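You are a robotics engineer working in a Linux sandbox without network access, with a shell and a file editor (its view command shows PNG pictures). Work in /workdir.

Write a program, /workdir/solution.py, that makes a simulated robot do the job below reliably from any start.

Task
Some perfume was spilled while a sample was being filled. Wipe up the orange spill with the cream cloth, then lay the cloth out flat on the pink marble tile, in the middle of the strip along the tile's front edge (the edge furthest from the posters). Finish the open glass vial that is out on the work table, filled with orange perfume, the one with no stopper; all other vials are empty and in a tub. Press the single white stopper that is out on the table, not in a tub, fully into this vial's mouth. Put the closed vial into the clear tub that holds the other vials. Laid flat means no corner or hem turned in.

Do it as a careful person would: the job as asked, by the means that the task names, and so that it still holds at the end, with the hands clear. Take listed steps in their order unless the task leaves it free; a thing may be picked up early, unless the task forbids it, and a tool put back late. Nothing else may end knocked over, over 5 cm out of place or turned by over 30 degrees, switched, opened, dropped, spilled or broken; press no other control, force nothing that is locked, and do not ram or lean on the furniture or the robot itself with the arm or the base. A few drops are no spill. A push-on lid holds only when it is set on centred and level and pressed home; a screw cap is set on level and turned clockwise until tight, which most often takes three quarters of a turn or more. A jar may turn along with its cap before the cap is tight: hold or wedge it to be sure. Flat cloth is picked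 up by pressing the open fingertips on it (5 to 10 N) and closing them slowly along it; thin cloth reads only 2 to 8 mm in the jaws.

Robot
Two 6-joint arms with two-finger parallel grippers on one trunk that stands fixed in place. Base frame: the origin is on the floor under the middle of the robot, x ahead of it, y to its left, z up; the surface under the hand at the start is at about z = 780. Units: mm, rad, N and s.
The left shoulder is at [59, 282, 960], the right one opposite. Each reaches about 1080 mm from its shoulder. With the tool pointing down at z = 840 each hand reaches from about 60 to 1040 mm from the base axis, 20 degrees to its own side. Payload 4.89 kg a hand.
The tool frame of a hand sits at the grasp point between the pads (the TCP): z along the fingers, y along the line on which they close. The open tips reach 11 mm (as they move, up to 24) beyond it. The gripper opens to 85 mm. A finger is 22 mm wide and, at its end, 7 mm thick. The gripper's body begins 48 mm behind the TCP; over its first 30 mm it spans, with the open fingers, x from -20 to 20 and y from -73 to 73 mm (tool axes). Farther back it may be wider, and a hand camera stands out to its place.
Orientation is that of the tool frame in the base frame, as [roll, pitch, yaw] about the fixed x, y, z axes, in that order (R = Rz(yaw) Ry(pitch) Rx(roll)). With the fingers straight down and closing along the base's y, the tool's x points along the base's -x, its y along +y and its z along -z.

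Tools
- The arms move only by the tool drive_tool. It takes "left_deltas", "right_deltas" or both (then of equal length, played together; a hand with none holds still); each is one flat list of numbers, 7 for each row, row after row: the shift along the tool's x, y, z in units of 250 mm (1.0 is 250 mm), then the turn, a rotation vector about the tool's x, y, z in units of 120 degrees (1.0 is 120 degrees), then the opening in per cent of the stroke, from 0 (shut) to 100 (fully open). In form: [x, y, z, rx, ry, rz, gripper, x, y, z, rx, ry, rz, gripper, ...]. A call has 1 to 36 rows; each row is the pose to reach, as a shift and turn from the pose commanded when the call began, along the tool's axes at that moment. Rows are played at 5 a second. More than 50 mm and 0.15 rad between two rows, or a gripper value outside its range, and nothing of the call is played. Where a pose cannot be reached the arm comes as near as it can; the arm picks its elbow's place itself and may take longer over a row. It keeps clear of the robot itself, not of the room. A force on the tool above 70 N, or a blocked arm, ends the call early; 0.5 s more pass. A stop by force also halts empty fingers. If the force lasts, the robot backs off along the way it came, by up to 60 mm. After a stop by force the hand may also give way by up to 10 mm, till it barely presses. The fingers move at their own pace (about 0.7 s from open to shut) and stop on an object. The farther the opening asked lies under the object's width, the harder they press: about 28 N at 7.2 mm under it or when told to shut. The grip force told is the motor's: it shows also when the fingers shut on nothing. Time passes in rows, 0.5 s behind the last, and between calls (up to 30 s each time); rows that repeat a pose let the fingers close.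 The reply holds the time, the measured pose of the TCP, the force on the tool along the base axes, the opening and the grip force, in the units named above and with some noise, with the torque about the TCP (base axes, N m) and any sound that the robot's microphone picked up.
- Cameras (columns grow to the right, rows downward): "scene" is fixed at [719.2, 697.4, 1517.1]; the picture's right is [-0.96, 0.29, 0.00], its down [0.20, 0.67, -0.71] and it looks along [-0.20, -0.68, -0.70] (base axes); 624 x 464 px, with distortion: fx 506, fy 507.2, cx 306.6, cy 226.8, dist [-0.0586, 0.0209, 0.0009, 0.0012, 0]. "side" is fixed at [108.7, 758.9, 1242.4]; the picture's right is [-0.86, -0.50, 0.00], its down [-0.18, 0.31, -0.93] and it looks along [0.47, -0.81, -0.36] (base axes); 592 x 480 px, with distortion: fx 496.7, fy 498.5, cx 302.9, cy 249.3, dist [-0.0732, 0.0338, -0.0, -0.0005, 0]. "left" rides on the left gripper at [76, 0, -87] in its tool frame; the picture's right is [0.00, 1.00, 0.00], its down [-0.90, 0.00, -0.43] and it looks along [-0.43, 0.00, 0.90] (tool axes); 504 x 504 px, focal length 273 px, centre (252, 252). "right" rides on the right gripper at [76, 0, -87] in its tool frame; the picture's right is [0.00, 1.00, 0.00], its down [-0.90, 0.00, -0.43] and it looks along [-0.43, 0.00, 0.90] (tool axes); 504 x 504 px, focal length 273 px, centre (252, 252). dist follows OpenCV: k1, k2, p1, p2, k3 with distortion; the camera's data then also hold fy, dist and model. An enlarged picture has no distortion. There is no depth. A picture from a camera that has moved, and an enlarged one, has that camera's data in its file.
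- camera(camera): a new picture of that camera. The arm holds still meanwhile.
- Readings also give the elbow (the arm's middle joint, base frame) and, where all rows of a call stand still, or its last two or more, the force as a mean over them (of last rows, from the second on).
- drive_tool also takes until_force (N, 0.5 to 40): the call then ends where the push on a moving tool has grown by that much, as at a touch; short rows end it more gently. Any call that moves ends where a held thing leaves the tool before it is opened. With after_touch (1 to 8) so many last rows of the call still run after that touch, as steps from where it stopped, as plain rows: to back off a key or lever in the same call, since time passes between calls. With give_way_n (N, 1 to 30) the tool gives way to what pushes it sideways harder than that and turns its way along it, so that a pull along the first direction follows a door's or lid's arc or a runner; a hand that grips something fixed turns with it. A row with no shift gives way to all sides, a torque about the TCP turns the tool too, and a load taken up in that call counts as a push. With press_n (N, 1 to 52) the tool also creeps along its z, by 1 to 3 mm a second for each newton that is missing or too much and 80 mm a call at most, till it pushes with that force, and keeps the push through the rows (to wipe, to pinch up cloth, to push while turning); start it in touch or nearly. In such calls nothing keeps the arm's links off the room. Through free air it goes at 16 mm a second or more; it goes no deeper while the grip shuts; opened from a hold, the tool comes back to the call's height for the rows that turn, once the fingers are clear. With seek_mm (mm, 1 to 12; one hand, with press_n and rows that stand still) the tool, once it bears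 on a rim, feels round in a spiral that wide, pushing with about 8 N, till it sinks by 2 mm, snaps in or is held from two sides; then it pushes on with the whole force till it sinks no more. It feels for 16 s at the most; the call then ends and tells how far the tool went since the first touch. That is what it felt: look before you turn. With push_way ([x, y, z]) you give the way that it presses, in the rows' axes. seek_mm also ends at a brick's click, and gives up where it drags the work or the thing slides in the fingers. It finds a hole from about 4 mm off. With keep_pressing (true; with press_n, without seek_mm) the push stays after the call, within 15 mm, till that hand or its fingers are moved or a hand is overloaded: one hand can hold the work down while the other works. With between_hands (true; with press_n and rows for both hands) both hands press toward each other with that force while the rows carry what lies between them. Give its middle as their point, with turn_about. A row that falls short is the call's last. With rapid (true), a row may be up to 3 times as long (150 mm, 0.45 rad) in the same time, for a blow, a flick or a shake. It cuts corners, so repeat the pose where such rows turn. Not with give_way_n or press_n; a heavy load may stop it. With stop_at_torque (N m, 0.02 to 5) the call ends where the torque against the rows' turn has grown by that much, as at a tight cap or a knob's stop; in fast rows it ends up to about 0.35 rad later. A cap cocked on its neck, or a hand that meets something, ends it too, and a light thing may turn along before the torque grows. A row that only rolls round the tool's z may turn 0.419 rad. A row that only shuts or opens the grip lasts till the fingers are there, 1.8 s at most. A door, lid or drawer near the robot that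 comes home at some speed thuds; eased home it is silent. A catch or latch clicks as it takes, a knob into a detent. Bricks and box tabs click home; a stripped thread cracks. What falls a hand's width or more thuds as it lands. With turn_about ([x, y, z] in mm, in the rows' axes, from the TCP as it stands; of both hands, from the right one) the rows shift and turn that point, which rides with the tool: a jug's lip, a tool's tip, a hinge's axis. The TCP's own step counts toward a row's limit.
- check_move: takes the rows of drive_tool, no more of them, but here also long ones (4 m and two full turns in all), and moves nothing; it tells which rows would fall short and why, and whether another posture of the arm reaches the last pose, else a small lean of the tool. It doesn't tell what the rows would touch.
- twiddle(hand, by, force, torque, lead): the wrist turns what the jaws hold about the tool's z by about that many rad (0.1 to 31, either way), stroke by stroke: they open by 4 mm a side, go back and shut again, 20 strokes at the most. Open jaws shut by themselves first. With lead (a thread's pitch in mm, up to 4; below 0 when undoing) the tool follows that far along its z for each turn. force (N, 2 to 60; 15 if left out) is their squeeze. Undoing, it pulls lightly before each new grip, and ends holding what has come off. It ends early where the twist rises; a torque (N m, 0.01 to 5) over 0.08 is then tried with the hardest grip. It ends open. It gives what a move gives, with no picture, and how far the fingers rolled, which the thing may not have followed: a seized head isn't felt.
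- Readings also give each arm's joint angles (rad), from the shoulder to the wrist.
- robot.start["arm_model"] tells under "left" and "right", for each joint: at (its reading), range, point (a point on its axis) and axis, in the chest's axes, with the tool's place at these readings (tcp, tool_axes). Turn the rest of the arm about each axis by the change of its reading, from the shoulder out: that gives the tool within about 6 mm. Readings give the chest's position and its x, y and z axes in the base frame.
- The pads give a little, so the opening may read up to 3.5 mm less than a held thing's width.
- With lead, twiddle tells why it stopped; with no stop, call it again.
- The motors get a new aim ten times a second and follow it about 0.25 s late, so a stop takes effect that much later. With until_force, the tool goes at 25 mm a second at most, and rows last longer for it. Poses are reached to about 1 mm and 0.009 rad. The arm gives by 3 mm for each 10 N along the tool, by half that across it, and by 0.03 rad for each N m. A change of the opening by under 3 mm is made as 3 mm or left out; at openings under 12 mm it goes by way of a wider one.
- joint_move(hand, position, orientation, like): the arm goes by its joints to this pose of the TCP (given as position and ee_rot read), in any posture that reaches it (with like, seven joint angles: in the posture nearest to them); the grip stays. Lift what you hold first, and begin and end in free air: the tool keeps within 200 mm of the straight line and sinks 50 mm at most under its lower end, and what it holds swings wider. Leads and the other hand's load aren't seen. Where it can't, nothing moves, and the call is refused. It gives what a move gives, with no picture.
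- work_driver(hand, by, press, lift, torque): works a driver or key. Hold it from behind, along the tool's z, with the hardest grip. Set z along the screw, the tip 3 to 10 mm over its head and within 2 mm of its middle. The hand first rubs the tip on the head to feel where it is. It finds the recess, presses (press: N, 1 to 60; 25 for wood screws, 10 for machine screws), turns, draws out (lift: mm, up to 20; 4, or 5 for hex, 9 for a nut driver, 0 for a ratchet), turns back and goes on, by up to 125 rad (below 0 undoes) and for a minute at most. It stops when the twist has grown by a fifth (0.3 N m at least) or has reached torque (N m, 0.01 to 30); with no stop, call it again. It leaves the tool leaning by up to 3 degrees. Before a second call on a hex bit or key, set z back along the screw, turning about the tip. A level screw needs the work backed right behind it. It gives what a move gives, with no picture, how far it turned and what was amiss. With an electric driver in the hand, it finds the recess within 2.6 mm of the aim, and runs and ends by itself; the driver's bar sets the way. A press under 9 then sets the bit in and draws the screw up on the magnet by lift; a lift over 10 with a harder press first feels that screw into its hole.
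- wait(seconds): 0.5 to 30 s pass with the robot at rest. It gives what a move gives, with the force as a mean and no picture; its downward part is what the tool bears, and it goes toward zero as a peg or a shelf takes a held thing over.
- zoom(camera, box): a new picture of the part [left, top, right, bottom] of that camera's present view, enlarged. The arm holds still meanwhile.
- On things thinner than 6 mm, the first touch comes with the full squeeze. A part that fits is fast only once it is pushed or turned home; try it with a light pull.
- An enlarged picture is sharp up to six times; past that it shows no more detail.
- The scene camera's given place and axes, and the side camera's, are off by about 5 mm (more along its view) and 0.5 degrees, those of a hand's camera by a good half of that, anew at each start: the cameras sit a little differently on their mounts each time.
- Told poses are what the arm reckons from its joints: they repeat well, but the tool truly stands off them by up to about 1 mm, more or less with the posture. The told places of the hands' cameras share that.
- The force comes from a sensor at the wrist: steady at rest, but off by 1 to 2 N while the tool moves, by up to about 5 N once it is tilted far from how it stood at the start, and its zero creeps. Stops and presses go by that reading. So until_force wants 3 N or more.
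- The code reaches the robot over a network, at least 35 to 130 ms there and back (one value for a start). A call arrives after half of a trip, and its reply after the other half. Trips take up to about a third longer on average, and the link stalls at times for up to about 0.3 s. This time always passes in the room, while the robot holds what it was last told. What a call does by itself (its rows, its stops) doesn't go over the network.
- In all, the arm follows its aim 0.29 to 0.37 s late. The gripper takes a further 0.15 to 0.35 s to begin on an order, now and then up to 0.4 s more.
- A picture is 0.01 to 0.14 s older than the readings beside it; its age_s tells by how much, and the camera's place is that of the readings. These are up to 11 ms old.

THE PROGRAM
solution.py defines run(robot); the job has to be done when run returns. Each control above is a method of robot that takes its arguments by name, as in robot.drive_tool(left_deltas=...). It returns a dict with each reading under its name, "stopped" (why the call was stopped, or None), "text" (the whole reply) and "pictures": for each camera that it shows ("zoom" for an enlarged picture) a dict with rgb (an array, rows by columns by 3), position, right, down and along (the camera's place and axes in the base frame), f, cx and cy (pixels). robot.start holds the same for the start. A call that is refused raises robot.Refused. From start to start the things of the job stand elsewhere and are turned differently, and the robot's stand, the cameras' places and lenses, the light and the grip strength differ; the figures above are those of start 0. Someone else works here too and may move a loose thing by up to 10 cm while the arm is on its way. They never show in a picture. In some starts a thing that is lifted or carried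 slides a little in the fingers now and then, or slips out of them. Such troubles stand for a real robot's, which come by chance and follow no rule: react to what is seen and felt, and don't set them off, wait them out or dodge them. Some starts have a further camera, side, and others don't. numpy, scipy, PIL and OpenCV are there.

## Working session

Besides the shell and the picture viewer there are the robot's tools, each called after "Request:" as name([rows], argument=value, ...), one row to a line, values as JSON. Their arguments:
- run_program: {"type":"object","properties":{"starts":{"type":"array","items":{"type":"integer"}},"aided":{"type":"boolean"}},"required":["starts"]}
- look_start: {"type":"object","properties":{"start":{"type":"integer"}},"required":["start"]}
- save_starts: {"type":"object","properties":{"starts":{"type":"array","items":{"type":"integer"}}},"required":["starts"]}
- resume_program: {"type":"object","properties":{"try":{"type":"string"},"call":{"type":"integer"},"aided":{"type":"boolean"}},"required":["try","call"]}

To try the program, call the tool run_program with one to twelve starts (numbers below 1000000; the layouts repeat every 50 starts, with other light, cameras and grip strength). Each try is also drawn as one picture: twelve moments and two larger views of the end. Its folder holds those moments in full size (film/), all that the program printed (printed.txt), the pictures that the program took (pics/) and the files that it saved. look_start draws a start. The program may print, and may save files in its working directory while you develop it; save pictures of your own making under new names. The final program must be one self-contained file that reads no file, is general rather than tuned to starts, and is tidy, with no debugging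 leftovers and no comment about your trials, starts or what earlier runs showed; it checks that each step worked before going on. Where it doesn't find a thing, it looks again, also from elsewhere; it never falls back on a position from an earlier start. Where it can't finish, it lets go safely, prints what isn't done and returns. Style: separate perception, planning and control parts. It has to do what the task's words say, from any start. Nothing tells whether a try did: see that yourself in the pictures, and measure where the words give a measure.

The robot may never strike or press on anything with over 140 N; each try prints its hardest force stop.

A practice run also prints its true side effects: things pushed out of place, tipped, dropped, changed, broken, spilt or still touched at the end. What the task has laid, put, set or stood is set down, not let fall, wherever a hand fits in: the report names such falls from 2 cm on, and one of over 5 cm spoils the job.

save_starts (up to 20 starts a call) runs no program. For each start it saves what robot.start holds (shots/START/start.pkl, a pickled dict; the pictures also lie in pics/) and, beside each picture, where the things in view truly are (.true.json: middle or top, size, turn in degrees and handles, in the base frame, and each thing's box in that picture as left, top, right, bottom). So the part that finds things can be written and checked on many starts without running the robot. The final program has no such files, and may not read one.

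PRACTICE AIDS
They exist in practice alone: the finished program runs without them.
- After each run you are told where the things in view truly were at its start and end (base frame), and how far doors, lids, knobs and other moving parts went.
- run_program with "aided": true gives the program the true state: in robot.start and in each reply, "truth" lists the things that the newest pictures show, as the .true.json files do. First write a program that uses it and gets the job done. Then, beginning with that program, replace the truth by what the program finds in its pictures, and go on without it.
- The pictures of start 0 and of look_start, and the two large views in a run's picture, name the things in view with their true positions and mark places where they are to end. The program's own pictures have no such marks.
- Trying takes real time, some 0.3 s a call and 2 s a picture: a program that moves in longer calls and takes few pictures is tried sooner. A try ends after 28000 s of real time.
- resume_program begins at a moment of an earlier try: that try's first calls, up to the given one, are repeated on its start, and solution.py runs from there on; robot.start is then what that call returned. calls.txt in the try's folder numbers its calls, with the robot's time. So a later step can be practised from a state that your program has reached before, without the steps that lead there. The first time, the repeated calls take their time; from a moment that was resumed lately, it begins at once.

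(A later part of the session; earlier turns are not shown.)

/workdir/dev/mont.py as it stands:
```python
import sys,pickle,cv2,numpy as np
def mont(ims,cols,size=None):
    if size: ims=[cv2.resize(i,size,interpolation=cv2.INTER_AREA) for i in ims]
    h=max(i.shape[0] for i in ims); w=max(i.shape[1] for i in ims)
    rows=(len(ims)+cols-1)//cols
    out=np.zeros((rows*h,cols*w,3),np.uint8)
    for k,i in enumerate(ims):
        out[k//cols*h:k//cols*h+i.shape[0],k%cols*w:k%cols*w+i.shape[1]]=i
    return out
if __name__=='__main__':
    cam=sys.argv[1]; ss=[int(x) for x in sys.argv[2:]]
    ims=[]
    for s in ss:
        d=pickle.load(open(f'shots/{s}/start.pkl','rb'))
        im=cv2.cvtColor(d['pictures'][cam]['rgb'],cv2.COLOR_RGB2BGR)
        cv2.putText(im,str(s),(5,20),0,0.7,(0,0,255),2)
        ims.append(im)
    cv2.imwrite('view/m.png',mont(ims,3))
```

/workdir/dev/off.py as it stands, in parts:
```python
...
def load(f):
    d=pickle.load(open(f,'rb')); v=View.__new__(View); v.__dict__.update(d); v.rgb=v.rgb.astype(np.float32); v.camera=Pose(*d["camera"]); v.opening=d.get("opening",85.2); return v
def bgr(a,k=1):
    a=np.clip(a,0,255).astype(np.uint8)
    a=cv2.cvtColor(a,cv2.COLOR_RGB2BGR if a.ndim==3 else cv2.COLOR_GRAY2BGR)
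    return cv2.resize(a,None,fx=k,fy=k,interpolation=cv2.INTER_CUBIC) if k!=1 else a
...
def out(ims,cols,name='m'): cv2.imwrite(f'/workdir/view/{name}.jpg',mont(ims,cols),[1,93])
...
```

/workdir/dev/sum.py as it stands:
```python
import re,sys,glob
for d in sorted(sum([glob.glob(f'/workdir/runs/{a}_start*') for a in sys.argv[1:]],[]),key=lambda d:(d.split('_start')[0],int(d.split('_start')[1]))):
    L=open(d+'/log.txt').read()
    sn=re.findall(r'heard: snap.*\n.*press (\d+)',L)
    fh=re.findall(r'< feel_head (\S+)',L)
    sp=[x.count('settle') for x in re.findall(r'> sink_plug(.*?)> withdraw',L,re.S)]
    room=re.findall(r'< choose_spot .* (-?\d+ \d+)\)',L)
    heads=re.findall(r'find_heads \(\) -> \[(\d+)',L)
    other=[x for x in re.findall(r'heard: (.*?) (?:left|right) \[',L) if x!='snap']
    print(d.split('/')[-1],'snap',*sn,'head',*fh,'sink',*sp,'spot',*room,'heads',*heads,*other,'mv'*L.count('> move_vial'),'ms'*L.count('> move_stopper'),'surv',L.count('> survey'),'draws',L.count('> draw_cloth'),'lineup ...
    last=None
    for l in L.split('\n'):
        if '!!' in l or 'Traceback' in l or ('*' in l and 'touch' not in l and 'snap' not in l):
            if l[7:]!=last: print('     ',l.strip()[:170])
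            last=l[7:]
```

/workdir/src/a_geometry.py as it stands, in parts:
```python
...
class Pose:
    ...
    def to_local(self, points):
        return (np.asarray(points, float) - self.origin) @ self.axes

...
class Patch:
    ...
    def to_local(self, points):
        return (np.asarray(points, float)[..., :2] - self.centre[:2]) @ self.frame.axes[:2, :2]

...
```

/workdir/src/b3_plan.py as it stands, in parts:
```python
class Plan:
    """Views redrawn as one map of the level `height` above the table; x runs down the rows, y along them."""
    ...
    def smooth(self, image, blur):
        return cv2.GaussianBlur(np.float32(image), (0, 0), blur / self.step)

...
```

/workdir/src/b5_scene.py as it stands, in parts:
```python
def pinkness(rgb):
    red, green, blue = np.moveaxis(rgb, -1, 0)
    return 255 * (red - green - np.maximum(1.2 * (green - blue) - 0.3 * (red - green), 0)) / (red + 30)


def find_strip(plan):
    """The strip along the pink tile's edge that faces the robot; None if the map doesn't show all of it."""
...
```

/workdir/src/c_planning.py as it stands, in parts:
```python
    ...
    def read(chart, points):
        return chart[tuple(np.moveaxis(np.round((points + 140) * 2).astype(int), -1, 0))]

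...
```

Request:
run_program(starts=[43,85,104,180,242,293,314,377,441,495,543,585])

```text
start 43: the program ran to its end; ended at 292 s after 201 calls; force stops 0; side effects: none; picture: runs/032_start43/film.png
truly, at the start (base frame, mm): cleaning cloth middle [754.0, 15.0, 784.0], its own corners [[701.0, 91.0, 785.0], [673.0, -26.0, 783.0], [806.0, -60.0, 784.0], [833.0, 54.0, 786.0]], 98% lying open; pink tile front edge top [630.0, 0.0, 780.0], turned -90.0 degrees; glass vial middle [299.0, 116.0, 798.0], turned 158.0 degrees; vial tub top [690.0, 188.0, 782.0], turned -69.0 degrees; vial stopper middle [632.0, 205.0, 804.0], turned 133.0 degrees; vial stopper middle [626.0, 178.0, 804.0], turned -153.0 degrees; vial stopper middle [658.0, 214.0, 804.0], turned 59.0 degrees; glass vial middle [632.0, 205.0, 800.0], turned 133.0 degrees; vial stopper middle [653.0, 166.0, 804.0], turned 96.0 degrees; vial stopper middle [676.0, 221.0, 804.0], turned -15.0 degrees; glass vial middle [626.0, 178.0, 800.0], turned -153.0 degrees; vial stopper middle [676.0, 188.0, 804.0], turned 22.0 degrees; vial stopper middle [644.0, 133.0, 804.0], turned 170.0 degrees; glass vial middle [658.0, 214.0, 800.0], turned 59.0 degrees; vial stopper middle [698.0, 228.0, 804.0], turned -163.0 degrees; vial stopper middle [697.0, 197.0, 804.0], turned -126.0 degrees
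truly, at the end (base frame, mm): cleaning cloth middle [629.0, 0.0, 782.0], its own corners [[558.0, 63.0, 785.0], [560.0, -60.0, 783.0], [697.0, -61.0, 784.0], [695.0, 60.0, 787.0]], 100% lying open; pink tile front edge top [630.0, 0.0, 780.0], turned -90.0 degrees; glass vial middle [650.0, 148.0, 800.0], turned -92.0 degrees; vial tub top [690.0, 188.0, 782.0], turned -69.0 degrees

start 85: the program ran to its end; ended at 349 s after 226 calls; force stops 0; side effects: none; picture: runs/032_start85/film.png
truly, at the start (base frame, mm): cleaning cloth middle [754.0, 65.0, 784.0], its own corners [[701.0, 141.0, 785.0], [673.0, 24.0, 783.0], [806.0, -10.0, 784.0], [833.0, 104.0, 786.0]], 98% lying open; pink tile front edge top [630.0, 50.0, 780.0], turned -90.0 degrees; glass vial middle [337.0, 105.0, 798.0], turned 126.0 degrees; vial tub top [742.0, 260.0, 782.0], turned 37.0 degrees; vial stopper middle [697.0, 304.0, 804.0], turned 81.0 degrees; vial stopper middle [730.0, 328.0, 804.0], turned 44.0 degrees; vial stopper middle [688.0, 273.0, 804.0], turned -168.0 degrees; vial stopper middle [723.0, 300.0, 804.0], turned 118.0 degrees; glass vial middle [697.0, 304.0, 800.0], turned 81.0 degrees; vial stopper middle [717.0, 282.0, 804.0], turned -131.0 degrees; glass vial middle [730.0, 328.0, 800.0], turned 44.0 degrees; vial stopper middle [743.0, 301.0, 804.0], turned 155.0 degrees; vial stopper middle [744.0, -171.0, 794.0], turned -130.0 degrees; vial stopper middle [744.0, -166.0, 789.0], turned -145.0 degrees; vial stopper middle [510.0, -49.0, 783.0], turned 54.0 degrees; vial stopper middle [745.0, -164.0, 785.0], turned -127.0 degrees
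truly, at the end (base frame, mm): cleaning cloth middle [627.0, 49.0, 782.0], its own corners [[556.0, 112.0, 784.0], [558.0, -11.0, 783.0], [695.0, -12.0, 784.0], [693.0, 108.0, 787.0]], 100% lying open; pink tile front edge top [630.0, 50.0, 780.0], turned -90.0 degrees; glass vial middle [790.0, 230.0, 800.0], turned 159.0 degrees; vial tub top [742.0, 260.0, 782.0], turned 37.0 degrees

start 104: the program ran to its end; ended at 355 s after 239 calls; force stops 0; side effects: none; picture: runs/032_start104/film.png
truly, at the start (base frame, mm): cleaning cloth middle [754.0, 65.0, 784.0], its own corners [[701.0, 141.0, 785.0], [673.0, 24.0, 783.0], [806.0, -10.0, 784.0], [833.0, 104.0, 786.0]], 98% lying open; pink tile front edge top [630.0, 50.0, 780.0], turned -90.0 degrees; glass vial middle [332.0, 69.0, 798.0], turned -36.0 degrees; vial tub top [754.0, 270.0, 782.0], turned -110.0 degrees; vial stopper middle [699.0, 304.0, 804.0], turned 166.0 degrees; vial stopper middle [722.0, 321.0, 804.0], turned 92.0 degrees; vial stopper middle [684.0, 259.0, 804.0], turned 129.0 degrees; vial stopper middle [712.0, 278.0, 804.0], turned 55.0 degrees; glass vial middle [699.0, 304.0, 800.0], turned 166.0 degrees; vial stopper middle [747.0, 310.0, 804.0], turned 18.0 degrees; glass vial middle [722.0, 321.0, 800.0], turned 92.0 degrees; vial stopper middle [744.0, 279.0, 804.0], turned -19.0 degrees; glass vial middle [684.0, 259.0, 800.0], turned 129.0 degrees; glass vial middle [712.0, 278.0, 800.0], turned 55.0 degrees; vial stopper middle [765.0, 304.0, 804.0], turned -56.0 degrees; vial stopper middle [510.0, -49.0, 783.0], turned 54.0 degrees
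truly, at the end (base frame, mm): cleaning cloth middle [628.0, 50.0, 782.0], its own corners [[557.0, 113.0, 785.0], [560.0, -10.0, 783.0], [697.0, -11.0, 784.0], [695.0, 109.0, 787.0]], 100% lying open; pink tile front edge top [630.0, 50.0, 780.0], turned -90.0 degrees; glass vial middle [698.0, 268.0, 800.0], turned 15.0 degrees; vial tub top [754.0, 270.0, 782.0], turned -110.0 degrees

start 180: the program ran to its end; ended at 356 s after 227 calls; force stops 0; side effects: none; picture: runs/032_start180/film.png
truly, at the start (base frame, mm): cleaning cloth middle [754.0, -35.0, 784.0], its own corners [[701.0, 41.0, 785.0], [673.0, -76.0, 783.0], [806.0, -110.0, 784.0], [833.0, 4.0, 786.0]], 98% lying open; pink tile front edge top [630.0, -50.0, 780.0], turned -90.0 degrees; glass vial middle [436.0, 115.0, 798.0], turned 35.0 degrees; vial tub top [877.0, 186.0, 782.0], turned -3.0 degrees; vial stopper middle [510.0, -149.0, 783.0], turned 54.0 degrees; vial stopper middle [744.0, -271.0, 794.0], turned -130.0 degrees; vial stopper middle [844.0, 231.0, 804.0], turned 152.0 degrees; vial stopper middle [843.0, 209.0, 804.0], turned -97.0 degrees; vial stopper middle [745.0, -264.0, 785.0], turned -127.0 degrees; vial stopper middle [841.0, 186.0, 804.0], turned 51.0 degrees; vial stopper middle [744.0, -266.0, 789.0], turned -145.0 degrees; vial stopper middle [841.0, 167.0, 804.0], turned 125.0 degrees; vial stopper middle [750.0, -262.0, 788.0], turned -173.0 degrees; vial stopper middle [745.0, -275.0, 788.0], turned -4.0 degrees; vial stopper middle [765.0, -289.0, 798.0], turned -152.0 degrees; vial stopper middle [838.0, 140.0, 804.0], turned -161.0 degrees
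truly, at the end (base frame, mm): cleaning cloth middle [629.0, -49.0, 783.0], its own corners [[558.0, 13.0, 785.0], [562.0, -110.0, 783.0], [699.0, -109.0, 784.0], [695.0, 11.0, 787.0]], 100% lying open; pink tile front edge top [630.0, -50.0, 780.0], turned -90.0 degrees; glass vial middle [896.0, 133.0, 800.0], turned 59.0 degrees; vial tub top [877.0, 186.0, 782.0], turned -3.0 degrees

start 242: the program ran to its end; ended at 393 s after 221 calls; force stops 0; side effects: none; picture: runs/032_start242/film.png
truly, at the start (base frame, mm): cleaning cloth middle [754.0, 15.0, 784.0], its own corners [[701.0, 91.0, 785.0], [673.0, -26.0, 783.0], [806.0, -60.0, 784.0], [833.0, 54.0, 786.0]], 98% lying open; pink tile front edge top [630.0, 0.0, 780.0], turned -90.0 degrees; glass vial middle [642.0, 246.0, 798.0], turned 159.0 degrees; vial tub top [845.0, 214.0, 782.0], turned 96.0 degrees; vial stopper middle [780.0, 239.0, 804.0], turned 103.0 degrees; vial stopper middle [784.0, 198.0, 804.0], turned 140.0 degrees; vial stopper middle [801.0, 219.0, 804.0], turned 177.0 degrees; vial stopper middle [810.0, 236.0, 804.0], turned -146.0 degrees; glass vial middle [780.0, 239.0, 800.0], turned 103.0 degrees; vial stopper middle [813.0, 204.0, 804.0], turned -72.0 degrees; vial stopper middle [824.0, 222.0, 804.0], turned -35.0 degrees; glass vial middle [784.0, 198.0, 800.0], turned 140.0 degrees; vial stopper middle [806.0, 175.0, 804.0], turned -109.0 degrees; glass vial middle [801.0, 219.0, 800.0], turned 177.0 degrees; glass vial middle [810.0, 236.0, 800.0], turned -146.0 degrees; vial stopper middle [842.0, 229.0, 804.0], turned 76.0 degrees
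truly, at the end (base frame, mm): cleaning cloth middle [628.0, -3.0, 782.0], its own corners [[557.0, 60.0, 784.0], [559.0, -63.0, 783.0], [697.0, -64.0, 784.0], [694.0, 57.0, 787.0]], 100% lying open; pink tile front edge top [630.0, 0.0, 780.0], turned -90.0 degrees; glass vial middle [895.0, 238.0, 800.0], turned -90.0 degrees; vial tub top [845.0, 214.0, 782.0], turned 96.0 degrees

start 293: the program ran to its end; ended at 406 s after 254 calls; force stops 0; side effects: none; picture: runs/032_start293/film.png
truly, at the start (base frame, mm): cleaning cloth middle [754.0, 15.0, 784.0], its own corners [[701.0, 91.0, 785.0], [673.0, -26.0, 783.0], [806.0, -60.0, 784.0], [833.0, 54.0, 786.0]], 98% lying open; pink tile front edge top [630.0, 0.0, 780.0], turned -90.0 degrees; glass vial middle [299.0, 116.0, 798.0], turned 158.0 degrees; vial tub top [690.0, 188.0, 782.0], turned -69.0 degrees; vial stopper middle [632.0, 205.0, 804.0], turned 133.0 degrees; vial stopper middle [658.0, 214.0, 804.0], turned 59.0 degrees; vial stopper middle [676.0, 221.0, 804.0], turned -15.0 degrees; vial stopper middle [626.0, 178.0, 804.0], turned -153.0 degrees; vial stopper middle [698.0, 228.0, 804.0], turned -163.0 degrees; glass vial middle [632.0, 205.0, 800.0], turned 133.0 degrees; vial stopper middle [676.0, 188.0, 804.0], turned 22.0 degrees; vial stopper middle [718.0, 236.0, 804.0], turned 86.0 degrees; glass vial middle [658.0, 214.0, 800.0], turned 59.0 degrees; vial stopper middle [697.0, 197.0, 804.0], turned -126.0 degrees; vial stopper middle [653.0, 166.0, 804.0], turned 96.0 degrees; glass vial middle [676.0, 221.0, 800.0], turned -15.0 degrees
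truly, at the end (base frame, mm): cleaning cloth middle [624.0, -53.0, 782.0], its own corners [[554.0, 11.0, 785.0], [555.0, -111.0, 783.0], [692.0, -115.0, 784.0], [691.0, 6.0, 787.0]], 100% lying open; pink tile front edge top [630.0, 0.0, 780.0], turned -90.0 degrees; glass vial middle [649.0, 149.0, 800.0], turned -126.0 degrees; vial tub top [690.0, 188.0, 782.0], turned -69.0 degrees

start 314: the program ran to its end; ended at 415 s after 315 calls; force stops 0; side effects: none; picture: runs/032_start314/film.png
truly, at the start (base frame, mm): cleaning cloth middle [854.0, -35.0, 784.0], its own corners [[801.0, 41.0, 785.0], [773.0, -76.0, 783.0], [906.0, -110.0, 784.0], [933.0, 4.0, 786.0]], 98% lying open; pink tile front edge top [730.0, -50.0, 780.0], turned -90.0 degrees; glass vial middle [755.0, 2.0, 798.0], turned 147.0 degrees; vial tub top [807.0, 139.0, 782.0], turned -88.0 degrees; vial stopper middle [610.0, -149.0, 783.0], turned 54.0 degrees; vial stopper middle [844.0, -271.0, 794.0], turned -130.0 degrees; vial stopper middle [845.0, -264.0, 785.0], turned -127.0 degrees; vial stopper middle [844.0, -266.0, 789.0], turned -145.0 degrees; vial stopper middle [845.0, -275.0, 788.0], turned -4.0 degrees; vial stopper middle [850.0, -262.0, 788.0], turned -173.0 degrees; vial stopper middle [865.0, -289.0, 798.0], turned -152.0 degrees; vial stopper middle [856.0, -306.0, 788.0], turned -111.0 degrees; vial stopper middle [863.0, -262.0, 788.0], turned -118.0 degrees; vial stopper middle [855.0, -281.0, 787.0], turned -123.0 degrees; vial stopper middle [855.0, -254.0, 794.0], turned -103.0 degrees; vial stopper middle [852.0, -270.0, 791.0], turned -58.0 degrees
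truly, at the end (base frame, mm): cleaning cloth middle [728.0, -50.0, 782.0], its own corners [[656.0, 12.0, 785.0], [659.0, -110.0, 783.0], [797.0, -111.0, 784.0], [794.0, 10.0, 787.0]], 100% lying open; pink tile front edge top [730.0, -50.0, 780.0], turned -90.0 degrees; glass vial middle [836.0, -150.0, 798.0], turned 146.0 degrees; vial tub top [807.0, 139.0, 782.0], turned -88.0 degrees
Not done: put the vial into the tub (the hand has no room round the vial).

start 377: the program ran to its end; ended at 341 s after 199 calls; force stops 0; side effects: none; picture: runs/032_start377/film.png
truly, at the start (base frame, mm): cleaning cloth middle [804.0, -35.0, 784.0], its own corners [[751.0, 41.0, 785.0], [723.0, -76.0, 783.0], [856.0, -110.0, 784.0], [883.0, 4.0, 786.0]], 98% lying open; pink tile front edge top [680.0, -50.0, 780.0], turned -90.0 degrees; glass vial middle [581.0, -57.0, 798.0], turned 106.0 degrees; vial tub top [775.0, 176.0, 782.0], turned 139.0 degrees; vial stopper middle [560.0, -149.0, 783.0], turned 54.0 degrees; vial stopper middle [794.0, -271.0, 794.0], turned -130.0 degrees; vial stopper middle [794.0, -266.0, 789.0], turned -145.0 degrees; vial stopper middle [795.0, -264.0, 785.0], turned -127.0 degrees; vial stopper middle [795.0, -275.0, 788.0], turned -4.0 degrees; vial stopper middle [711.0, 149.0, 804.0], turned 146.0 degrees; vial stopper middle [806.0, -306.0, 788.0], turned -111.0 degrees; vial stopper middle [815.0, -289.0, 798.0], turned -152.0 degrees; vial stopper middle [805.0, -281.0, 787.0], turned -123.0 degrees; vial stopper middle [803.0, -300.0, 785.0], turned -36.0 degrees; vial stopper middle [818.0, -312.0, 789.0], turned -92.0 degrees; vial stopper middle [800.0, -262.0, 788.0], turned -173.0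 degrees
truly, at the end (base frame, mm): cleaning cloth middle [678.0, -49.0, 782.0], its own corners [[607.0, 13.0, 785.0], [609.0, -109.0, 783.0], [746.0, -110.0, 784.0], [744.0, 10.0, 787.0]], 100% lying open; pink tile front edge top [680.0, -50.0, 780.0], turned -90.0 degrees; glass vial middle [793.0, 229.0, 800.0], turned 82.0 degrees; vial tub top [775.0, 176.0, 782.0], turned 139.0 degrees

start 441: the program ran to its end; ended at 393 s after 271 calls; force stops 0; side effects: none; picture: runs/032_start441/film.png
truly, at the start (base frame, mm): cleaning cloth middle [854.0, 65.0, 784.0], its own corners [[801.0, 141.0, 785.0], [773.0, 24.0, 783.0], [906.0, -10.0, 784.0], [933.0, 104.0, 786.0]], 98% lying open; pink tile front edge top [730.0, 50.0, 780.0], turned -90.0 degrees; glass vial middle [449.0, 158.0, 798.0], turned -6.0 degrees; vial tub top [875.0, 262.0, 782.0], turned 128.0 degrees; vial stopper middle [807.0, 248.0, 804.0], turned 135.0 degrees; glass vial middle [807.0, 248.0, 800.0], turned 135.0 degrees; vial stopper middle [834.0, 262.0, 804.0], turned -114.0 degrees; vial stopper middle [832.0, 216.0, 804.0], turned 172.0 degrees; vial stopper middle [835.0, 243.0, 804.0], turned -151.0 degrees; glass vial middle [834.0, 262.0, 800.0], turned -114.0 degrees; glass vial middle [832.0, 216.0, 800.0], turned 172.0 degrees; vial stopper middle [853.0, 257.0, 804.0], turned -3.0 degrees; vial stopper middle [853.0, 236.0, 804.0], turned -40.0 degrees; vial stopper middle [858.0, 298.0, 804.0], turned 145.0 degrees; vial stopper middle [864.0, 273.0, 804.0], turned 108.0 degrees; vial stopper middle [610.0, -49.0, 783.0], turned 54.0 degrees
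truly, at the end (base frame, mm): cleaning cloth middle [728.0, 49.0, 782.0], its own corners [[657.0, 111.0, 785.0], [660.0, -12.0, 783.0], [798.0, -11.0, 784.0], [794.0, 109.0, 787.0]], 100% lying open; pink tile front edge top [730.0, 50.0, 780.0], turned -90.0 degrees; glass vial middle [902.0, 311.0, 800.0], turned -104.0 degrees; vial tub top [875.0, 262.0, 782.0], turned 128.0 degrees

start 495: the program ran to its end; ended at 354 s after 222 calls; force stops 0; side effects: none; picture: runs/032_start495/film.png
truly, at the start (base frame, mm): cleaning cloth middle [754.0, -35.0, 784.0], its own corners [[701.0, 41.0, 785.0], [673.0, -76.0, 783.0], [806.0, -110.0, 784.0], [833.0, 4.0, 786.0]], 98% lying open; pink tile front edge top [630.0, -50.0, 780.0], turned -90.0 degrees; glass vial middle [407.0, 151.0, 798.0], turned -173.0 degrees; vial tub top [641.0, 164.0, 782.0], turned 7.0 degrees; vial stopper middle [601.0, 203.0, 804.0], turned 162.0 degrees; vial stopper middle [604.0, 181.0, 804.0], turned -87.0 degrees; vial stopper middle [624.0, 224.0, 804.0], turned 51.0 degrees; vial stopper middle [605.0, 158.0, 804.0], turned 61.0 degrees; vial stopper middle [630.0, 196.0, 804.0], turned -161.0 degrees; vial stopper middle [645.0, 208.0, 804.0], turned 88.0 degrees; vial stopper middle [633.0, 173.0, 804.0], turned -50.0 degrees; vial stopper middle [608.0, 139.0, 804.0], turned 135.0 degrees; glass vial middle [604.0, 181.0, 800.0], turned -87.0 degrees; vial stopper middle [649.0, 185.0, 804.0], turned -124.0 degrees; glass vial middle [624.0, 224.0, 800.0], turned 51.0 degrees; vial stopper middle [665.0, 229.0, 804.0], turned 14.0 degrees
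truly, at the end (base frame, mm): cleaning cloth middle [628.0, -52.0, 782.0], its own corners [[557.0, 11.0, 785.0], [559.0, -112.0, 783.0], [697.0, -114.0, 784.0], [695.0, 7.0, 787.0]], 100% lying open; pink tile front edge top [630.0, -50.0, 780.0], turned -90.0 degrees; glass vial middle [669.0, 115.0, 800.0], turned -165.0 degrees; vial tub top [641.0, 164.0, 782.0], turned 7.0 degrees

start 543: the program ran to its end; ended at 455 s after 289 calls; force stops 0; side effects: none; picture: runs/032_start543/film.png
truly, at the start (base frame, mm): cleaning cloth middle [754.0, 15.0, 784.0], its own corners [[701.0, 91.0, 785.0], [673.0, -26.0, 783.0], [806.0, -60.0, 784.0], [833.0, 54.0, 786.0]], 98% lying open; pink tile front edge top [630.0, 0.0, 780.0], turned -90.0 degrees; glass vial middle [299.0, 116.0, 798.0], turned 158.0 degrees; vial tub top [690.0, 188.0, 782.0], turned -69.0 degrees; vial stopper middle [510.0, -99.0, 783.0], turned 54.0 degrees; vial stopper middle [632.0, 205.0, 804.0], turned 133.0 degrees; vial stopper middle [626.0, 178.0, 804.0], turned -153.0 degrees; vial stopper middle [658.0, 214.0, 804.0], turned 59.0 degrees; vial stopper middle [653.0, 166.0, 804.0], turned 96.0 degrees; vial stopper middle [676.0, 221.0, 804.0], turned -15.0 degrees; glass vial middle [632.0, 205.0, 800.0], turned 133.0 degrees; glass vial middle [626.0, 178.0, 800.0], turned -153.0 degrees; vial stopper middle [644.0, 133.0, 804.0], turned 170.0 degrees; vial stopper middle [676.0, 188.0, 804.0], turned 22.0 degrees; vial stopper middle [744.0, -221.0, 794.0], turned -130.0 degrees; glass vial middle [658.0, 214.0, 800.0], turned 59.0 degrees
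truly, at the end (base frame, mm): cleaning cloth middle [628.0, 0.0, 782.0], its own corners [[557.0, 63.0, 785.0], [559.0, -59.0, 783.0], [696.0, -61.0, 784.0], [694.0, 59.0, 787.0]], 100% lying open; pink tile front edge top [630.0, 0.0, 780.0], turned -90.0 degrees; glass vial middle [648.0, 149.0, 800.0], turned -96.0 degrees; vial tub top [690.0, 188.0, 782.0], turned -69.0 degrees

start 585: the program ran to its end; ended at 336 s after 214 calls; force stops 0; side effects: none; picture: runs/032_start585/film.png
truly, at the start (base frame, mm): cleaning cloth middle [754.0, 65.0, 784.0], its own corners [[701.0, 141.0, 785.0], [673.0, 24.0, 783.0], [806.0, -10.0, 784.0], [833.0, 104.0, 786.0]], 98% lying open; pink tile front edge top [630.0, 50.0, 780.0], turned -90.0 degrees; glass vial middle [337.0, 105.0, 798.0], turned 126.0 degrees; vial tub top [742.0, 260.0, 782.0], turned 37.0 degrees; vial stopper middle [688.0, 273.0, 804.0], turned -168.0 degrees; vial stopper middle [697.0, 304.0, 804.0], turned 81.0 degrees; vial stopper middle [701.0, 256.0, 804.0], turned -57.0 degrees; vial stopper middle [510.0, -49.0, 783.0], turned 54.0 degrees; vial stopper middle [717.0, 282.0, 804.0], turned -131.0 degrees; vial stopper middle [723.0, 300.0, 804.0], turned 118.0 degrees; vial stopper middle [714.0, 237.0, 804.0], turned 91.0 degrees; vial stopper middle [731.0, 264.0, 804.0], turned -20.0 degrees; vial stopper middle [730.0, 328.0, 804.0], turned 44.0 degrees; vial stopper middle [738.0, 283.0, 804.0], turned -94.0 degrees; glass vial middle [688.0, 273.0, 800.0], turned -168.0 degrees; vial stopper middle [726.0, 222.0, 804.0], turned 165.0 degrees
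truly, at the end (base frame, mm): cleaning cloth middle [628.0, 52.0, 782.0], its own corners [[557.0, 114.0, 784.0], [559.0, -8.0, 783.0], [697.0, -9.0, 784.0], [694.0, 111.0, 787.0]], 100% lying open; pink tile front edge top [630.0, 50.0, 780.0], turned -90.0 degrees; glass vial middle [789.0, 230.0, 800.0], turned 150.0 degrees; vial tub top [742.0, 260.0, 782.0], turned 37.0 degrees
```

```bash
cd /workdir && python3 dev/sum.py 032; grep -h "find_strip" runs/032_start*/log.txt; sed -n 1,60p src/b5_scene.py
```

```text
032_start43 snap 18 head 0.66 sink 1 spot 75 0 heads 18   surv 1 draws 2 lineups 1 ['30.41']
032_start85 snap 18 head 0.46 sink 1 spot 0 0 heads 18   surv 2 draws 2 lineups 1 ['39.43']
      66.2 !! INJECT vial placed at (290, 320)
      70.2 !! free_yaw the hand has no room round the vial
032_start104 snap 18 head 0.66 sink 1 spot 35 0 heads 18   surv 2 draws 2 lineups 1 ['41.85']
      58.8 !! INJECT vial placed at (285, 225)
      84.7 !! INJECT fresh start
032_start180 snap 18 head 0.46 sink 1 spot -40 0 heads 18   surv 2 draws 2 lineups 1 ['43.01']
      59.5 !! INJECT vial placed at (295, -140)
      85.4 !! INJECT fresh start
032_start242 snap 18 head 0.36 sink 1 spot 60 0 heads 18   surv 2 draws 2 lineups 1 ['43.02']
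      59.9 !! INJECT vial placed at (280, 0)
      91.1 !! INJECT fresh start
032_start293 snap 18 head 0.66 sink 1 spot 75 0 heads 18  ms surv 2 draws 2 lineups 1 ['48.73']
      69.0 !! INJECT vial placed at (350, 270)
      97.8 !! INJECT fresh start
032_start314 snap 18 head 0.76 sink 1 spot 55 0 55 0 55 0 55 0 55 0 heads 18 18 18 18 18   surv 2 draws 2 lineups 1 ['58.22']
      62.5 !! INJECT vial placed at (835, -150)
      84.4 !! INJECT fresh start
      292.1 !! free_yaw the hand has no room round the vial
032_start377 snap 18 head 0.36 sink 1 spot -75 0 heads 18   surv 2 draws 2 lineups 1 ['41.12']
      53.4 !! INJECT vial placed at (560, -270)
      78.3 !! INJECT fresh start
032_start441 snap 18 head 4.86 5.06 0.66 sink 1 spot -90 0 heads 18   surv 2 draws 2 lineups 1 ['42.87']
      59.2 !! INJECT vial placed at (380, 325)
      86.3 !! INJECT fresh start
032_start495 snap 18 head 0.66 sink 1 spot -30 0 heads 18   surv 2 draws 2 lineups 1 ['41.56']
      60.8 !! INJECT vial placed at (260, 130)
      87.4 !! INJECT fresh start
032_start543 snap 18 head 0.46 sink 1 spot 75 0 heads 18 thud mv ms surv 2 draws 2 lineups 3 ['46.81']
      202.8     * stopped in row 24 (right hand): the held thing left the tool heard: thud right [451.4 -34.4 900.7] [ 2.4  0.9 -0.8] w 4.80
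      220.8 !! INJECT shifted
      253.2 !! set_stopper the stopper could not be lined up with the vial
032_start585 snap 18 head 0.56 sink 1 spot 0 0 heads 18 mvmv  surv 1 draws 2 lineups 1 ['33.83']
      175.9 !! INJECT shift
  31.2     find_strip () -> P(629.6,48.8,0.2)
 120.0     find_strip () -> P(630.0,48.7,-0.1)
  31.8     find_strip () -> P(628.8,-50.3,-0.0)
 114.1     find_strip () -> P(629.5,-50.1,0.2)
  32.6     find_strip () -> P(630.2,-1.4,0.1)
 127.6     find_strip () -> P(629.8,-2.2,0.1)
  33.9     find_strip () -> P(630.0,-1.5,0.0)
 135.5     find_strip () -> P(627.4,-53.7,-0.4)
  32.6     find_strip () -> P(729.3,-51.0,-0.0)
 115.2     find_strip () -> P(729.3,-52.0,-0.4)
  34.1     find_strip () -> P(679.8,-51.0,-0.0)
 109.1     find_strip () -> P(680.6,-50.9,0.2)
  32.1     find_strip () -> P(629.6,-0.1,-0.2)
  31.4     find_strip () -> P(727.8,49.5,0.0)
 120.5     find_strip () -> P(728.4,49.6,0.2)
  33.1     find_strip () -> P(628.8,-51.0,-0.0)
 124.0     find_strip () -> P(629.0,-53.4,-0.1)
  31.9     find_strip () -> P(628.8,-0.8,-0.0)
  31.5     find_strip () -> P(628.7,50.2,-0.0)
  31.8     find_strip () -> P(628.9,48.7,-0.0)
def pinkness(rgb):
    red, green, blue = np.moveaxis(rgb, -1, 0)
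    return 255 * (red - green - np.maximum(1.2 * (green - blue) - 0.3 * (red - green), 0)) / (red + 30)


def find_strip(plan):
    """The strip along the pink tile's edge that faces the robot; None if the map doesn't show all of it."""
    pink = (plan.smooth(pinkness(plan.rgb), 1.5) > 14) & plan.seen
    labels, count = ndimage.label(ndimage.binary_opening(pink, iterations=2))
    if not count:
        return None
    tile = labels == 1 + np.argmax(np.bincount(labels.ravel())[1:])
    columns = np.flatnonzero(tile.any(axis=0))
    front = plan.to_world(np.c_[columns, np.argmax(tile[:, columns], axis=0) - 0.5])
    line = least_squares(lambda v: v[0] + v[1] * front[:, 1] - front[:, 0], [np.median(front[:, 0]), 0.0],
                         loss="cauchy").x
    band = Patch(np.array([line[0], 0.0]), -np.degrees(np.arctan(line[1])), (0, 0))
    depth, along = band.to_local(plan.points[tile]).T
    slices = [along[np.abs(depth - level) < plan.step] for level in range(10, 100, 6)]
    if min(len(part) for part in slices) < 100:
        return None
    ends = np.percentile([part.min() for part in slices], 30), np.percentile([part.max() for part in slices], 70)
    beyond = band.to_world([[-8, ends[0] - 8], [-8, ends[1] + 8]])
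    if sample(np.float32(plan.seen), plan.to_pixels(beyond)).min() < 1:
        return None
    centre = band.to_world([STRIP_MARGIN + STRIP_DEPTH / 2, np.mean(ends)])
    return Patch(centre[:2], band.yaw, (STRIP_DEPTH / 2, (ends[1] - ends[0]) / 2))


def find_puddles(plan, allowed, level=20.0, least_area=20.0):
    """The orange puddles on the allowed part of a map, the largest first, each as the points it covers."""
    orange = plan.smooth(orangeness(plan.rgb), 1.2)
    around = ndimage.median_filter(orange[::8, ::8], size=int(12 / plan.step) * 2 + 1)
    around = cv2.resize(around, orange.shape[::-1], interpolation=cv2.INTER_LINEAR)
    wet = (orange - np.clip(around, 0, 15) > level) & plan.seen & allowed
    labels, count = ndimage.label(ndimage.binary_closing(wet, iterations=int(3 / plan.step)))
    puddles = [plan.points[labels == label] for label in range(1, count + 1)]
    return sorted((part for part in puddles if len(part) * plan.step ** 2 >= least_area), key=len, reverse=True)


def spot_vials(view, area, count):
    """Likely places of small orange things in an area, the likeliest first, each with its contrast."""
    plan = Plan.of([view], area, 1.2, height=9.0)
    orange = orangeness(plan.smooth(plan.rgb, 1.5))
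    ring = cv2.circle(np.zeros((31, 31), np.uint8), (15, 15), 14, 1, 2)
    contrast = plan.smooth(orange, 2.0) - np.maximum(cv2.dilate(plan.smooth(orange, 3.0), ring), 0)
    contrast *= plan.seen_within(5) & (area.gap(plan.points) < 0)
    return [(plan.points[peak][:2], float(contrast[peak])) for peak in plan.peaks(contrast, 25, count)]


def line_stencil(points, step):
    """Weights that average a map over these points, given in mm from the stencil's middle."""
    size = int(np.abs(points[:, :2]).max() / step) + 2
    stencil = np.zeros((2 * size + 1,) * 2, np.float32)
    np.add.at(stencil, tuple(np.round(points[:, :2] / step).astype(int).T + size), 1 / len(points))
    return stencil


def bright_lines(image, blur):
    """From -1 to 1: how much a pixel lies on a thin bright line; `blur` is in pixels."""
```

View /workdir/runs/032_start293/film.png

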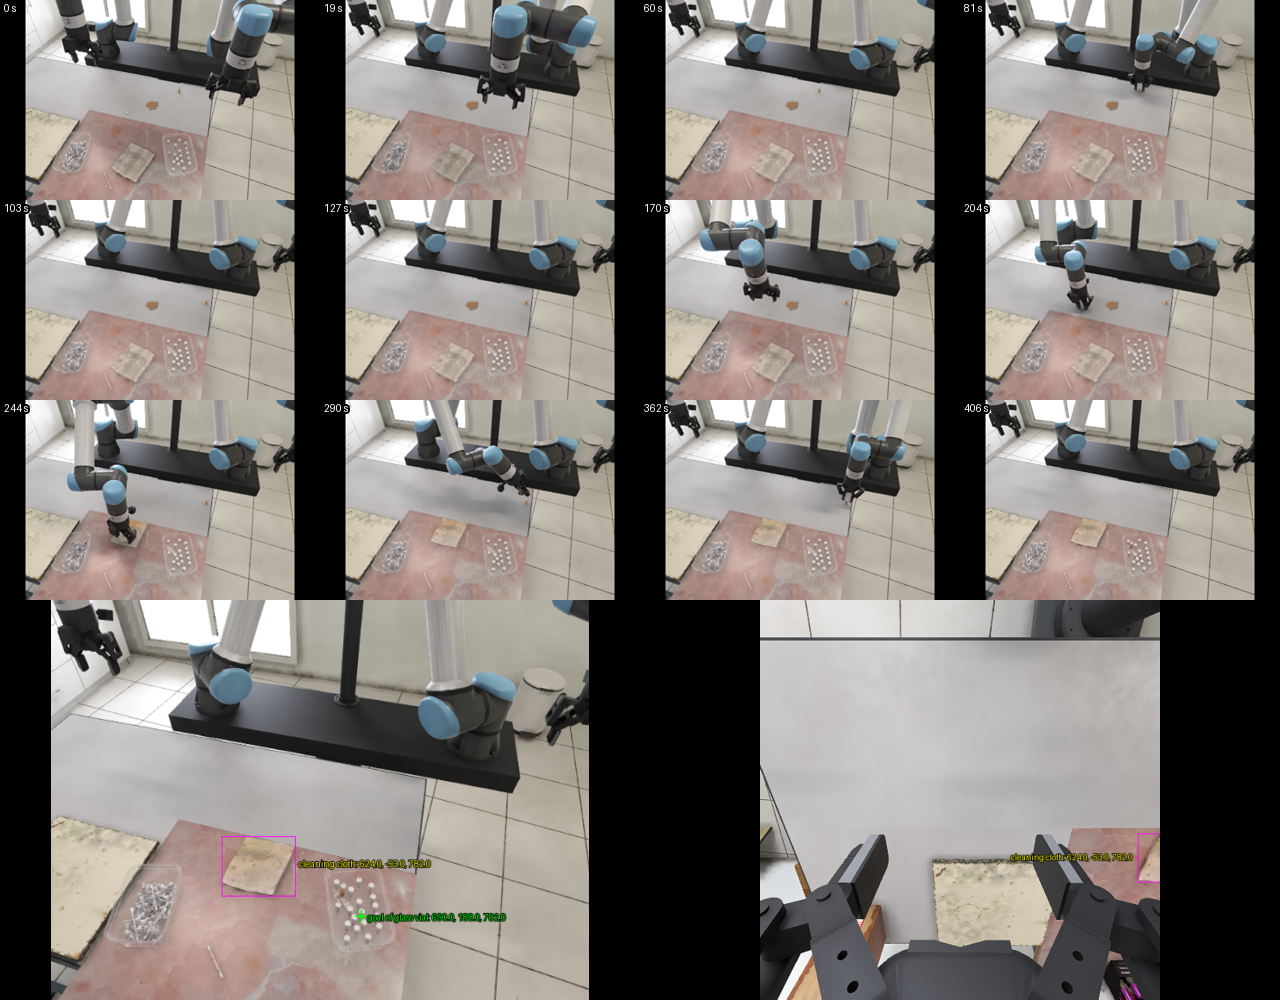

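```bash
cd /workdir && sed -n '/> set_stopper/,/> sink_plug/p' runs/032_start543/log.txt | cut -c1-190 | grep -v "refine_vial\|trace_wand\|merge_" | head -70; cat > dev/t_pink.py <<'E'
exec(open('/workdir/dev/off.py').read())
def surveys(d):
    vs=[load(f) for f in sorted(glob.glob(d+'/v*.pkl'))[:40]]
    vs=[v for v in vs if v.rgb.shape[0]==504 and abs(v.focal-272.8)<3 and v.camera.origin[2]>1100]
    return vs[:6],vs[6:12]
if __name__=='__main__':
    ims=[]
    for vs in surveys(sys.argv[1]):
        pl=Plan(vs,(290,-600),(1100,600),1.5)
        pk=pl.smooth(pinkness(pl.rgb),1.5)
        ims+=[bgr(pl.rgb*pl.seen[...,None],0.8),bgr(np.dstack([pk*4,(pk>14)*120,pk*0]),0.8)]
    out(ims,2)
E
python3 dev/t_pink.py runs/032_start293
```

```text
 144.4 > set_stopper
 144.4 > stances_for_stopper
 148.2 < stances_for_stopper (([3] T([157.98 118.37 936.43])) ([3] T([175.52  47.9  936.43])))
 148.2 > take_stopper
 153.7     refine_lying_stopper (V28) -> (S([ 526.82 -104.58  786.48],[-0.94  0.29 -0.15]) 0.61)
 153.7 > can_take
 153.7 < can_take True
 153.7 > grip_stopper
 157.9     refine_lying_stopper (V29) -> (S([ 526.42 -104.7   786.48],[-0.94  0.3  -0.15]) 0.57)
 160.6     settle 1 [-0.13  0.14 -0.92]
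 162.7     * stopped in row 6 (right hand): touch  right [ 533.6 -107.1  804.9] [ 3.6  1.6 -0.3] w 27.50
 165.4     grasp stopper 10.80 20.10 T([ 533.7 -107.2  805.4])
 165.4 < grip_stopper S([-6.54  0.18 19.34],[0.65 0.   0.76])
 165.4 < take_stopper S([-6.54  0.18 19.34],[0.65 0.   0.76])
 166.7 > line_up
 175.6 > measure_over_vial
 175.6 > line_up
 186.0 > measure_over_vial
 202.8     * stopped in row 24 (right hand): the held thing left the tool heard: thud right [451.4 -34.4 900.7] [ 2.4  0.9 -0.8] w 4.80
 216.5     * stopped in row 25 (right hand): touch  right [451.3 -34.5 807.1] [2.3 1.1 0.1] w 4.80
 220.8 > shift_vial
 220.8 !! INJECT shifted
 220.8 > move_vial
 228.6     refine_lying_stopper (V34) -> (S([315.3  102.02 786.48],[-0.88  0.45 -0.15]) 0.15)
 228.6     is_open (V34) -> True
 228.6 > free_yaw
 228.6 < free_yaw -90.00
 228.6 > grip_vial
 228.6 > hover_over_vial
 236.9     settle 0 [-0.01 -0.46 -0.16]
 239.4     grasp vial 11.20 11.60 T([298.9 116.  815.8])
 239.4 > carry_low
 245.8     * stopped in row 4 (left hand): touch  left [437.9 116.3 815.9] [0.3 0.6 0. ] w 11.20
 253.2     refine_lying_stopper (V36) -> (S([456.2  103.68 786.48],[-0.93  0.35 -0.15]) 0.00)
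 253.2     is_open (V36) -> True
 253.2 !! set_stopper the stopper could not be lined up with the vial
 253.2 > close_vial
 255.5     refine_lying_stopper (V37) -> (S([453.26 103.72 786.48],[-0.9   0.41 -0.15]) 0.00)
 255.5     is_open (V37) -> True
 255.5 > set_stopper
 255.5 > stances_for_stopper
 259.5 < stances_for_stopper (([3] T([365.01 235.75 936.43])) ([3] T([301.74 149.   936.43])) ([3] T([434.68 256.25 936.43])))
 259.5 > take_stopper
 263.8     refine_lying_stopper (V38) -> (S([506.21 -84.41 786.48],[-0.84 -0.51 -0.15]) 0.00)
 263.8 > survey
 286.6     refine_tub (V39) -> (P(688.9,187.5,110.6) 0.63)
 286.6     refine_tub (V40) -> (P(689.5,187.1,110.5) 0.68)
 286.6     refine_tub (V41) -> (P(689.3,187.5,111.0) 0.54)
 286.6     refine_tub (V43) -> (P(800.1,-225.9,105.6) 0.55)
 286.6     refine_tub (V44) -> (P(800.1,-221.1,104.8) 0.41)
 286.6     refine_tub (V39) -> (P(276.4,260.2,173.7) 0.25)
 286.6     refine_tub (V40) -> (P(492.0,188.3,-0.3) 0.26)
 286.6     find_tubs () -> (P(689.5,187.1,110.5) P(800.1,-225.9,105.6))
 301.2     refine_lying_stopper (V45) -> (S([ 442.49 -129.46  786.48],[ 0.92  0.37 -0.15]) 0.57)
 301.2 > can_take
 301.2 < can_take False
 301.2 > move_stopper
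 303.1     refine_lying_stopper (V46) -> (S([ 442.4  -129.51  786.48],[ 0.92  0.37 -0.15]) 0.58)
 303.1 > can_take
 303.1 < can_take True
 303.1 > grip_stopper
 306.6     refine_lying_stopper (V47) -> (S([ 442.52 -129.6   786.48],[ 0.92  0.37 -0.15]) 0.50)
 308.2     settle 0 [ 0.08 -0.34  0.34]
 310.3     * stopped in row 6 (right hand): touch  right [ 442.4 -129.3  803.7] [-0.1  0.5  1.5] w 27.50
 313.0     grasp stopper 10.80 21.60 T([ 442.5 -129.   804.1])
 313.0 < grip_stopper S([ 0.2  -0.57 17.61],[-0.99 -0.    0.15])
 313.0 > carry_low
 326.5     refine_lying_stopper (V48) -> (S([ 462.61 -140.96  786.48],[-0.16  0.98 -0.15]) 0.63)
 328.4     refine_lying_stopper (V49) -> (S([ 462.45 -140.69  786.48],[-0.16  0.98 -0.15]) 0.60)
 328.4 > can_take
```

View /workdir/view/m.jpg

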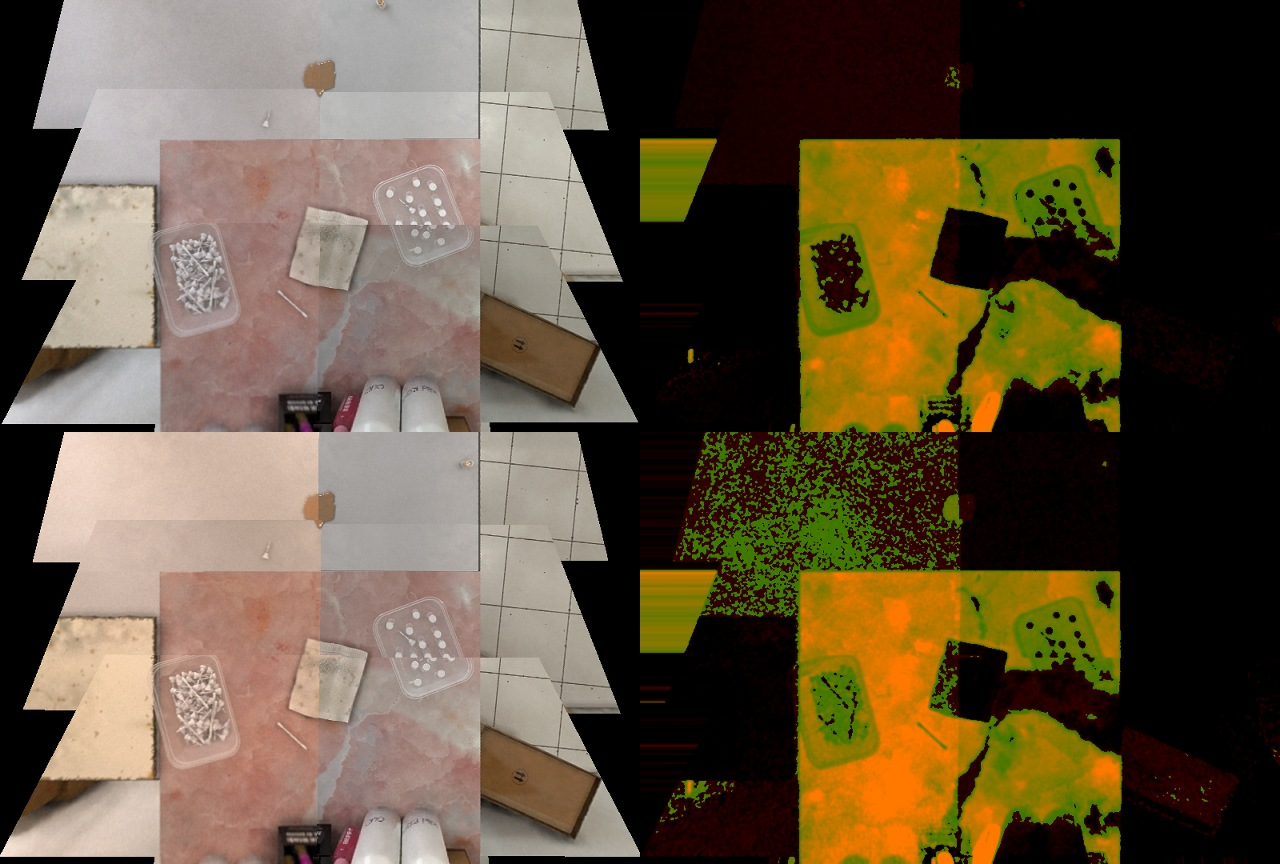

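```bash
cd /workdir && cat > dev/t_cast.py <<'E'
exec(open('/workdir/dev/off.py').read())
from multiprocessing import Pool
def one(d):
    vs=[load(f) for f in sorted(glob.glob(d+'/v*.pkl'))[:20]]
    wide=[v for v in vs if v.rgb.shape[0]==504 and abs(v.focal-272.8)<3]
    cal=[v for v in wide if v.camera.origin[2]<1100][:2]; sv=[v for v in wide if v.camera.origin[2]>1100][:6]
    if len(sv)<6: return None
    g=[]
    for v in cal:
        p=v.rgb[:252].reshape(-1,3)+1; g.append(np.median(p[:,1:2]/p,axis=0)[[0,2]])
    pl=Plan(sv,(290,-600),(1100,600),1.5); st=find_strip(pl)
    if st is None: return d,g,None
    pk=pl.smooth(pinkness(pl.rgb),1.5); loc=st.to_local(pl.points)
    r=[]
    for side in (-1,1):
        s=pl.seen&(loc[...,1]*side>100)&(loc[...,1]*side<290)
        r+=[np.percentile(pk[s&(loc[...,0]<-90)&(loc[...,0]>-140)],95),np.percentile(pk[s&(loc[...,0]>-75)&(loc[...,0]<-60)],10)]
    return d,g,st,r
ds=[d for p in ('016','017','021','022','023','024','025','026','032') for d in sorted(glob.glob(f'/workdir/runs/{p}_start*'))]
R=[r for r in Pool(4).map(one,ds) if r]
G=np.array([x for r in R for x in r[1]]); print(len(R),'gain red',np.percentile(G[:,0],[0,2,10,50,90,98,100]),'blue',np.percentile(G[:,1],[0,2,10,50,90,98,100]))
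print('none',[r[0] for r in R if r[2] is None])
R=[r for r in R if r[2] is not None]
W=np.array([2*r[2].half[1] for r in R]); print('width',np.percentile(W,[0,2,10,50,90,98,100]))
M=np.array([r[3] for r in R]); print('table95 R,tile10 R,table95 L,tile10 L\n',np.percentile(M,[0,2,10,50,90,98,100],axis=0).T)
for r in R:
    if max(r[3][0],r[3][2])>9 or min(r[3][1],r[3][3])<18: print(r[0][-18:],np.array(r[1]).ravel(),np.array(r[3]),r[2].centre,2*r[2].half[1])
E
nproc; time python3 dev/t_cast.py
```

```text
2
108 gain red [0.85 0.95 0.97 1.   1.05 1.08 1.13] blue [0.92 0.93 0.95 0.99 1.02 1.05 1.1 ]
none []
width [589.79 597.   597.18 598.64 600.09 601.39 601.57]
table95 R,tile10 R,table95 L,tile10 L
 [[-2.12 -0.74 -0.21  0.46  1.2   1.76  8.52]
 [28.31 29.12 30.38 32.27 34.06 35.62 36.83]
 [-1.28 -0.89 -0.48  0.44  1.41  1.97  2.88]
 [14.1  19.61 21.3  25.62 27.93 28.57 28.96]]
r/runs/021_start32 [0.99 1.02 1.04 0.98] [ 0.58 32.3   0.37 14.1 ] [679.35 -52.57] 597.1432506896692
/runs/023_start732 [1.03 0.96 1.04 0.96] [ 1.14 31.59  0.63 14.24] [680.15 -56.15] 589.7880437747722
real	0m17.171s
user	0m26.960s
sys	0m5.574s
```

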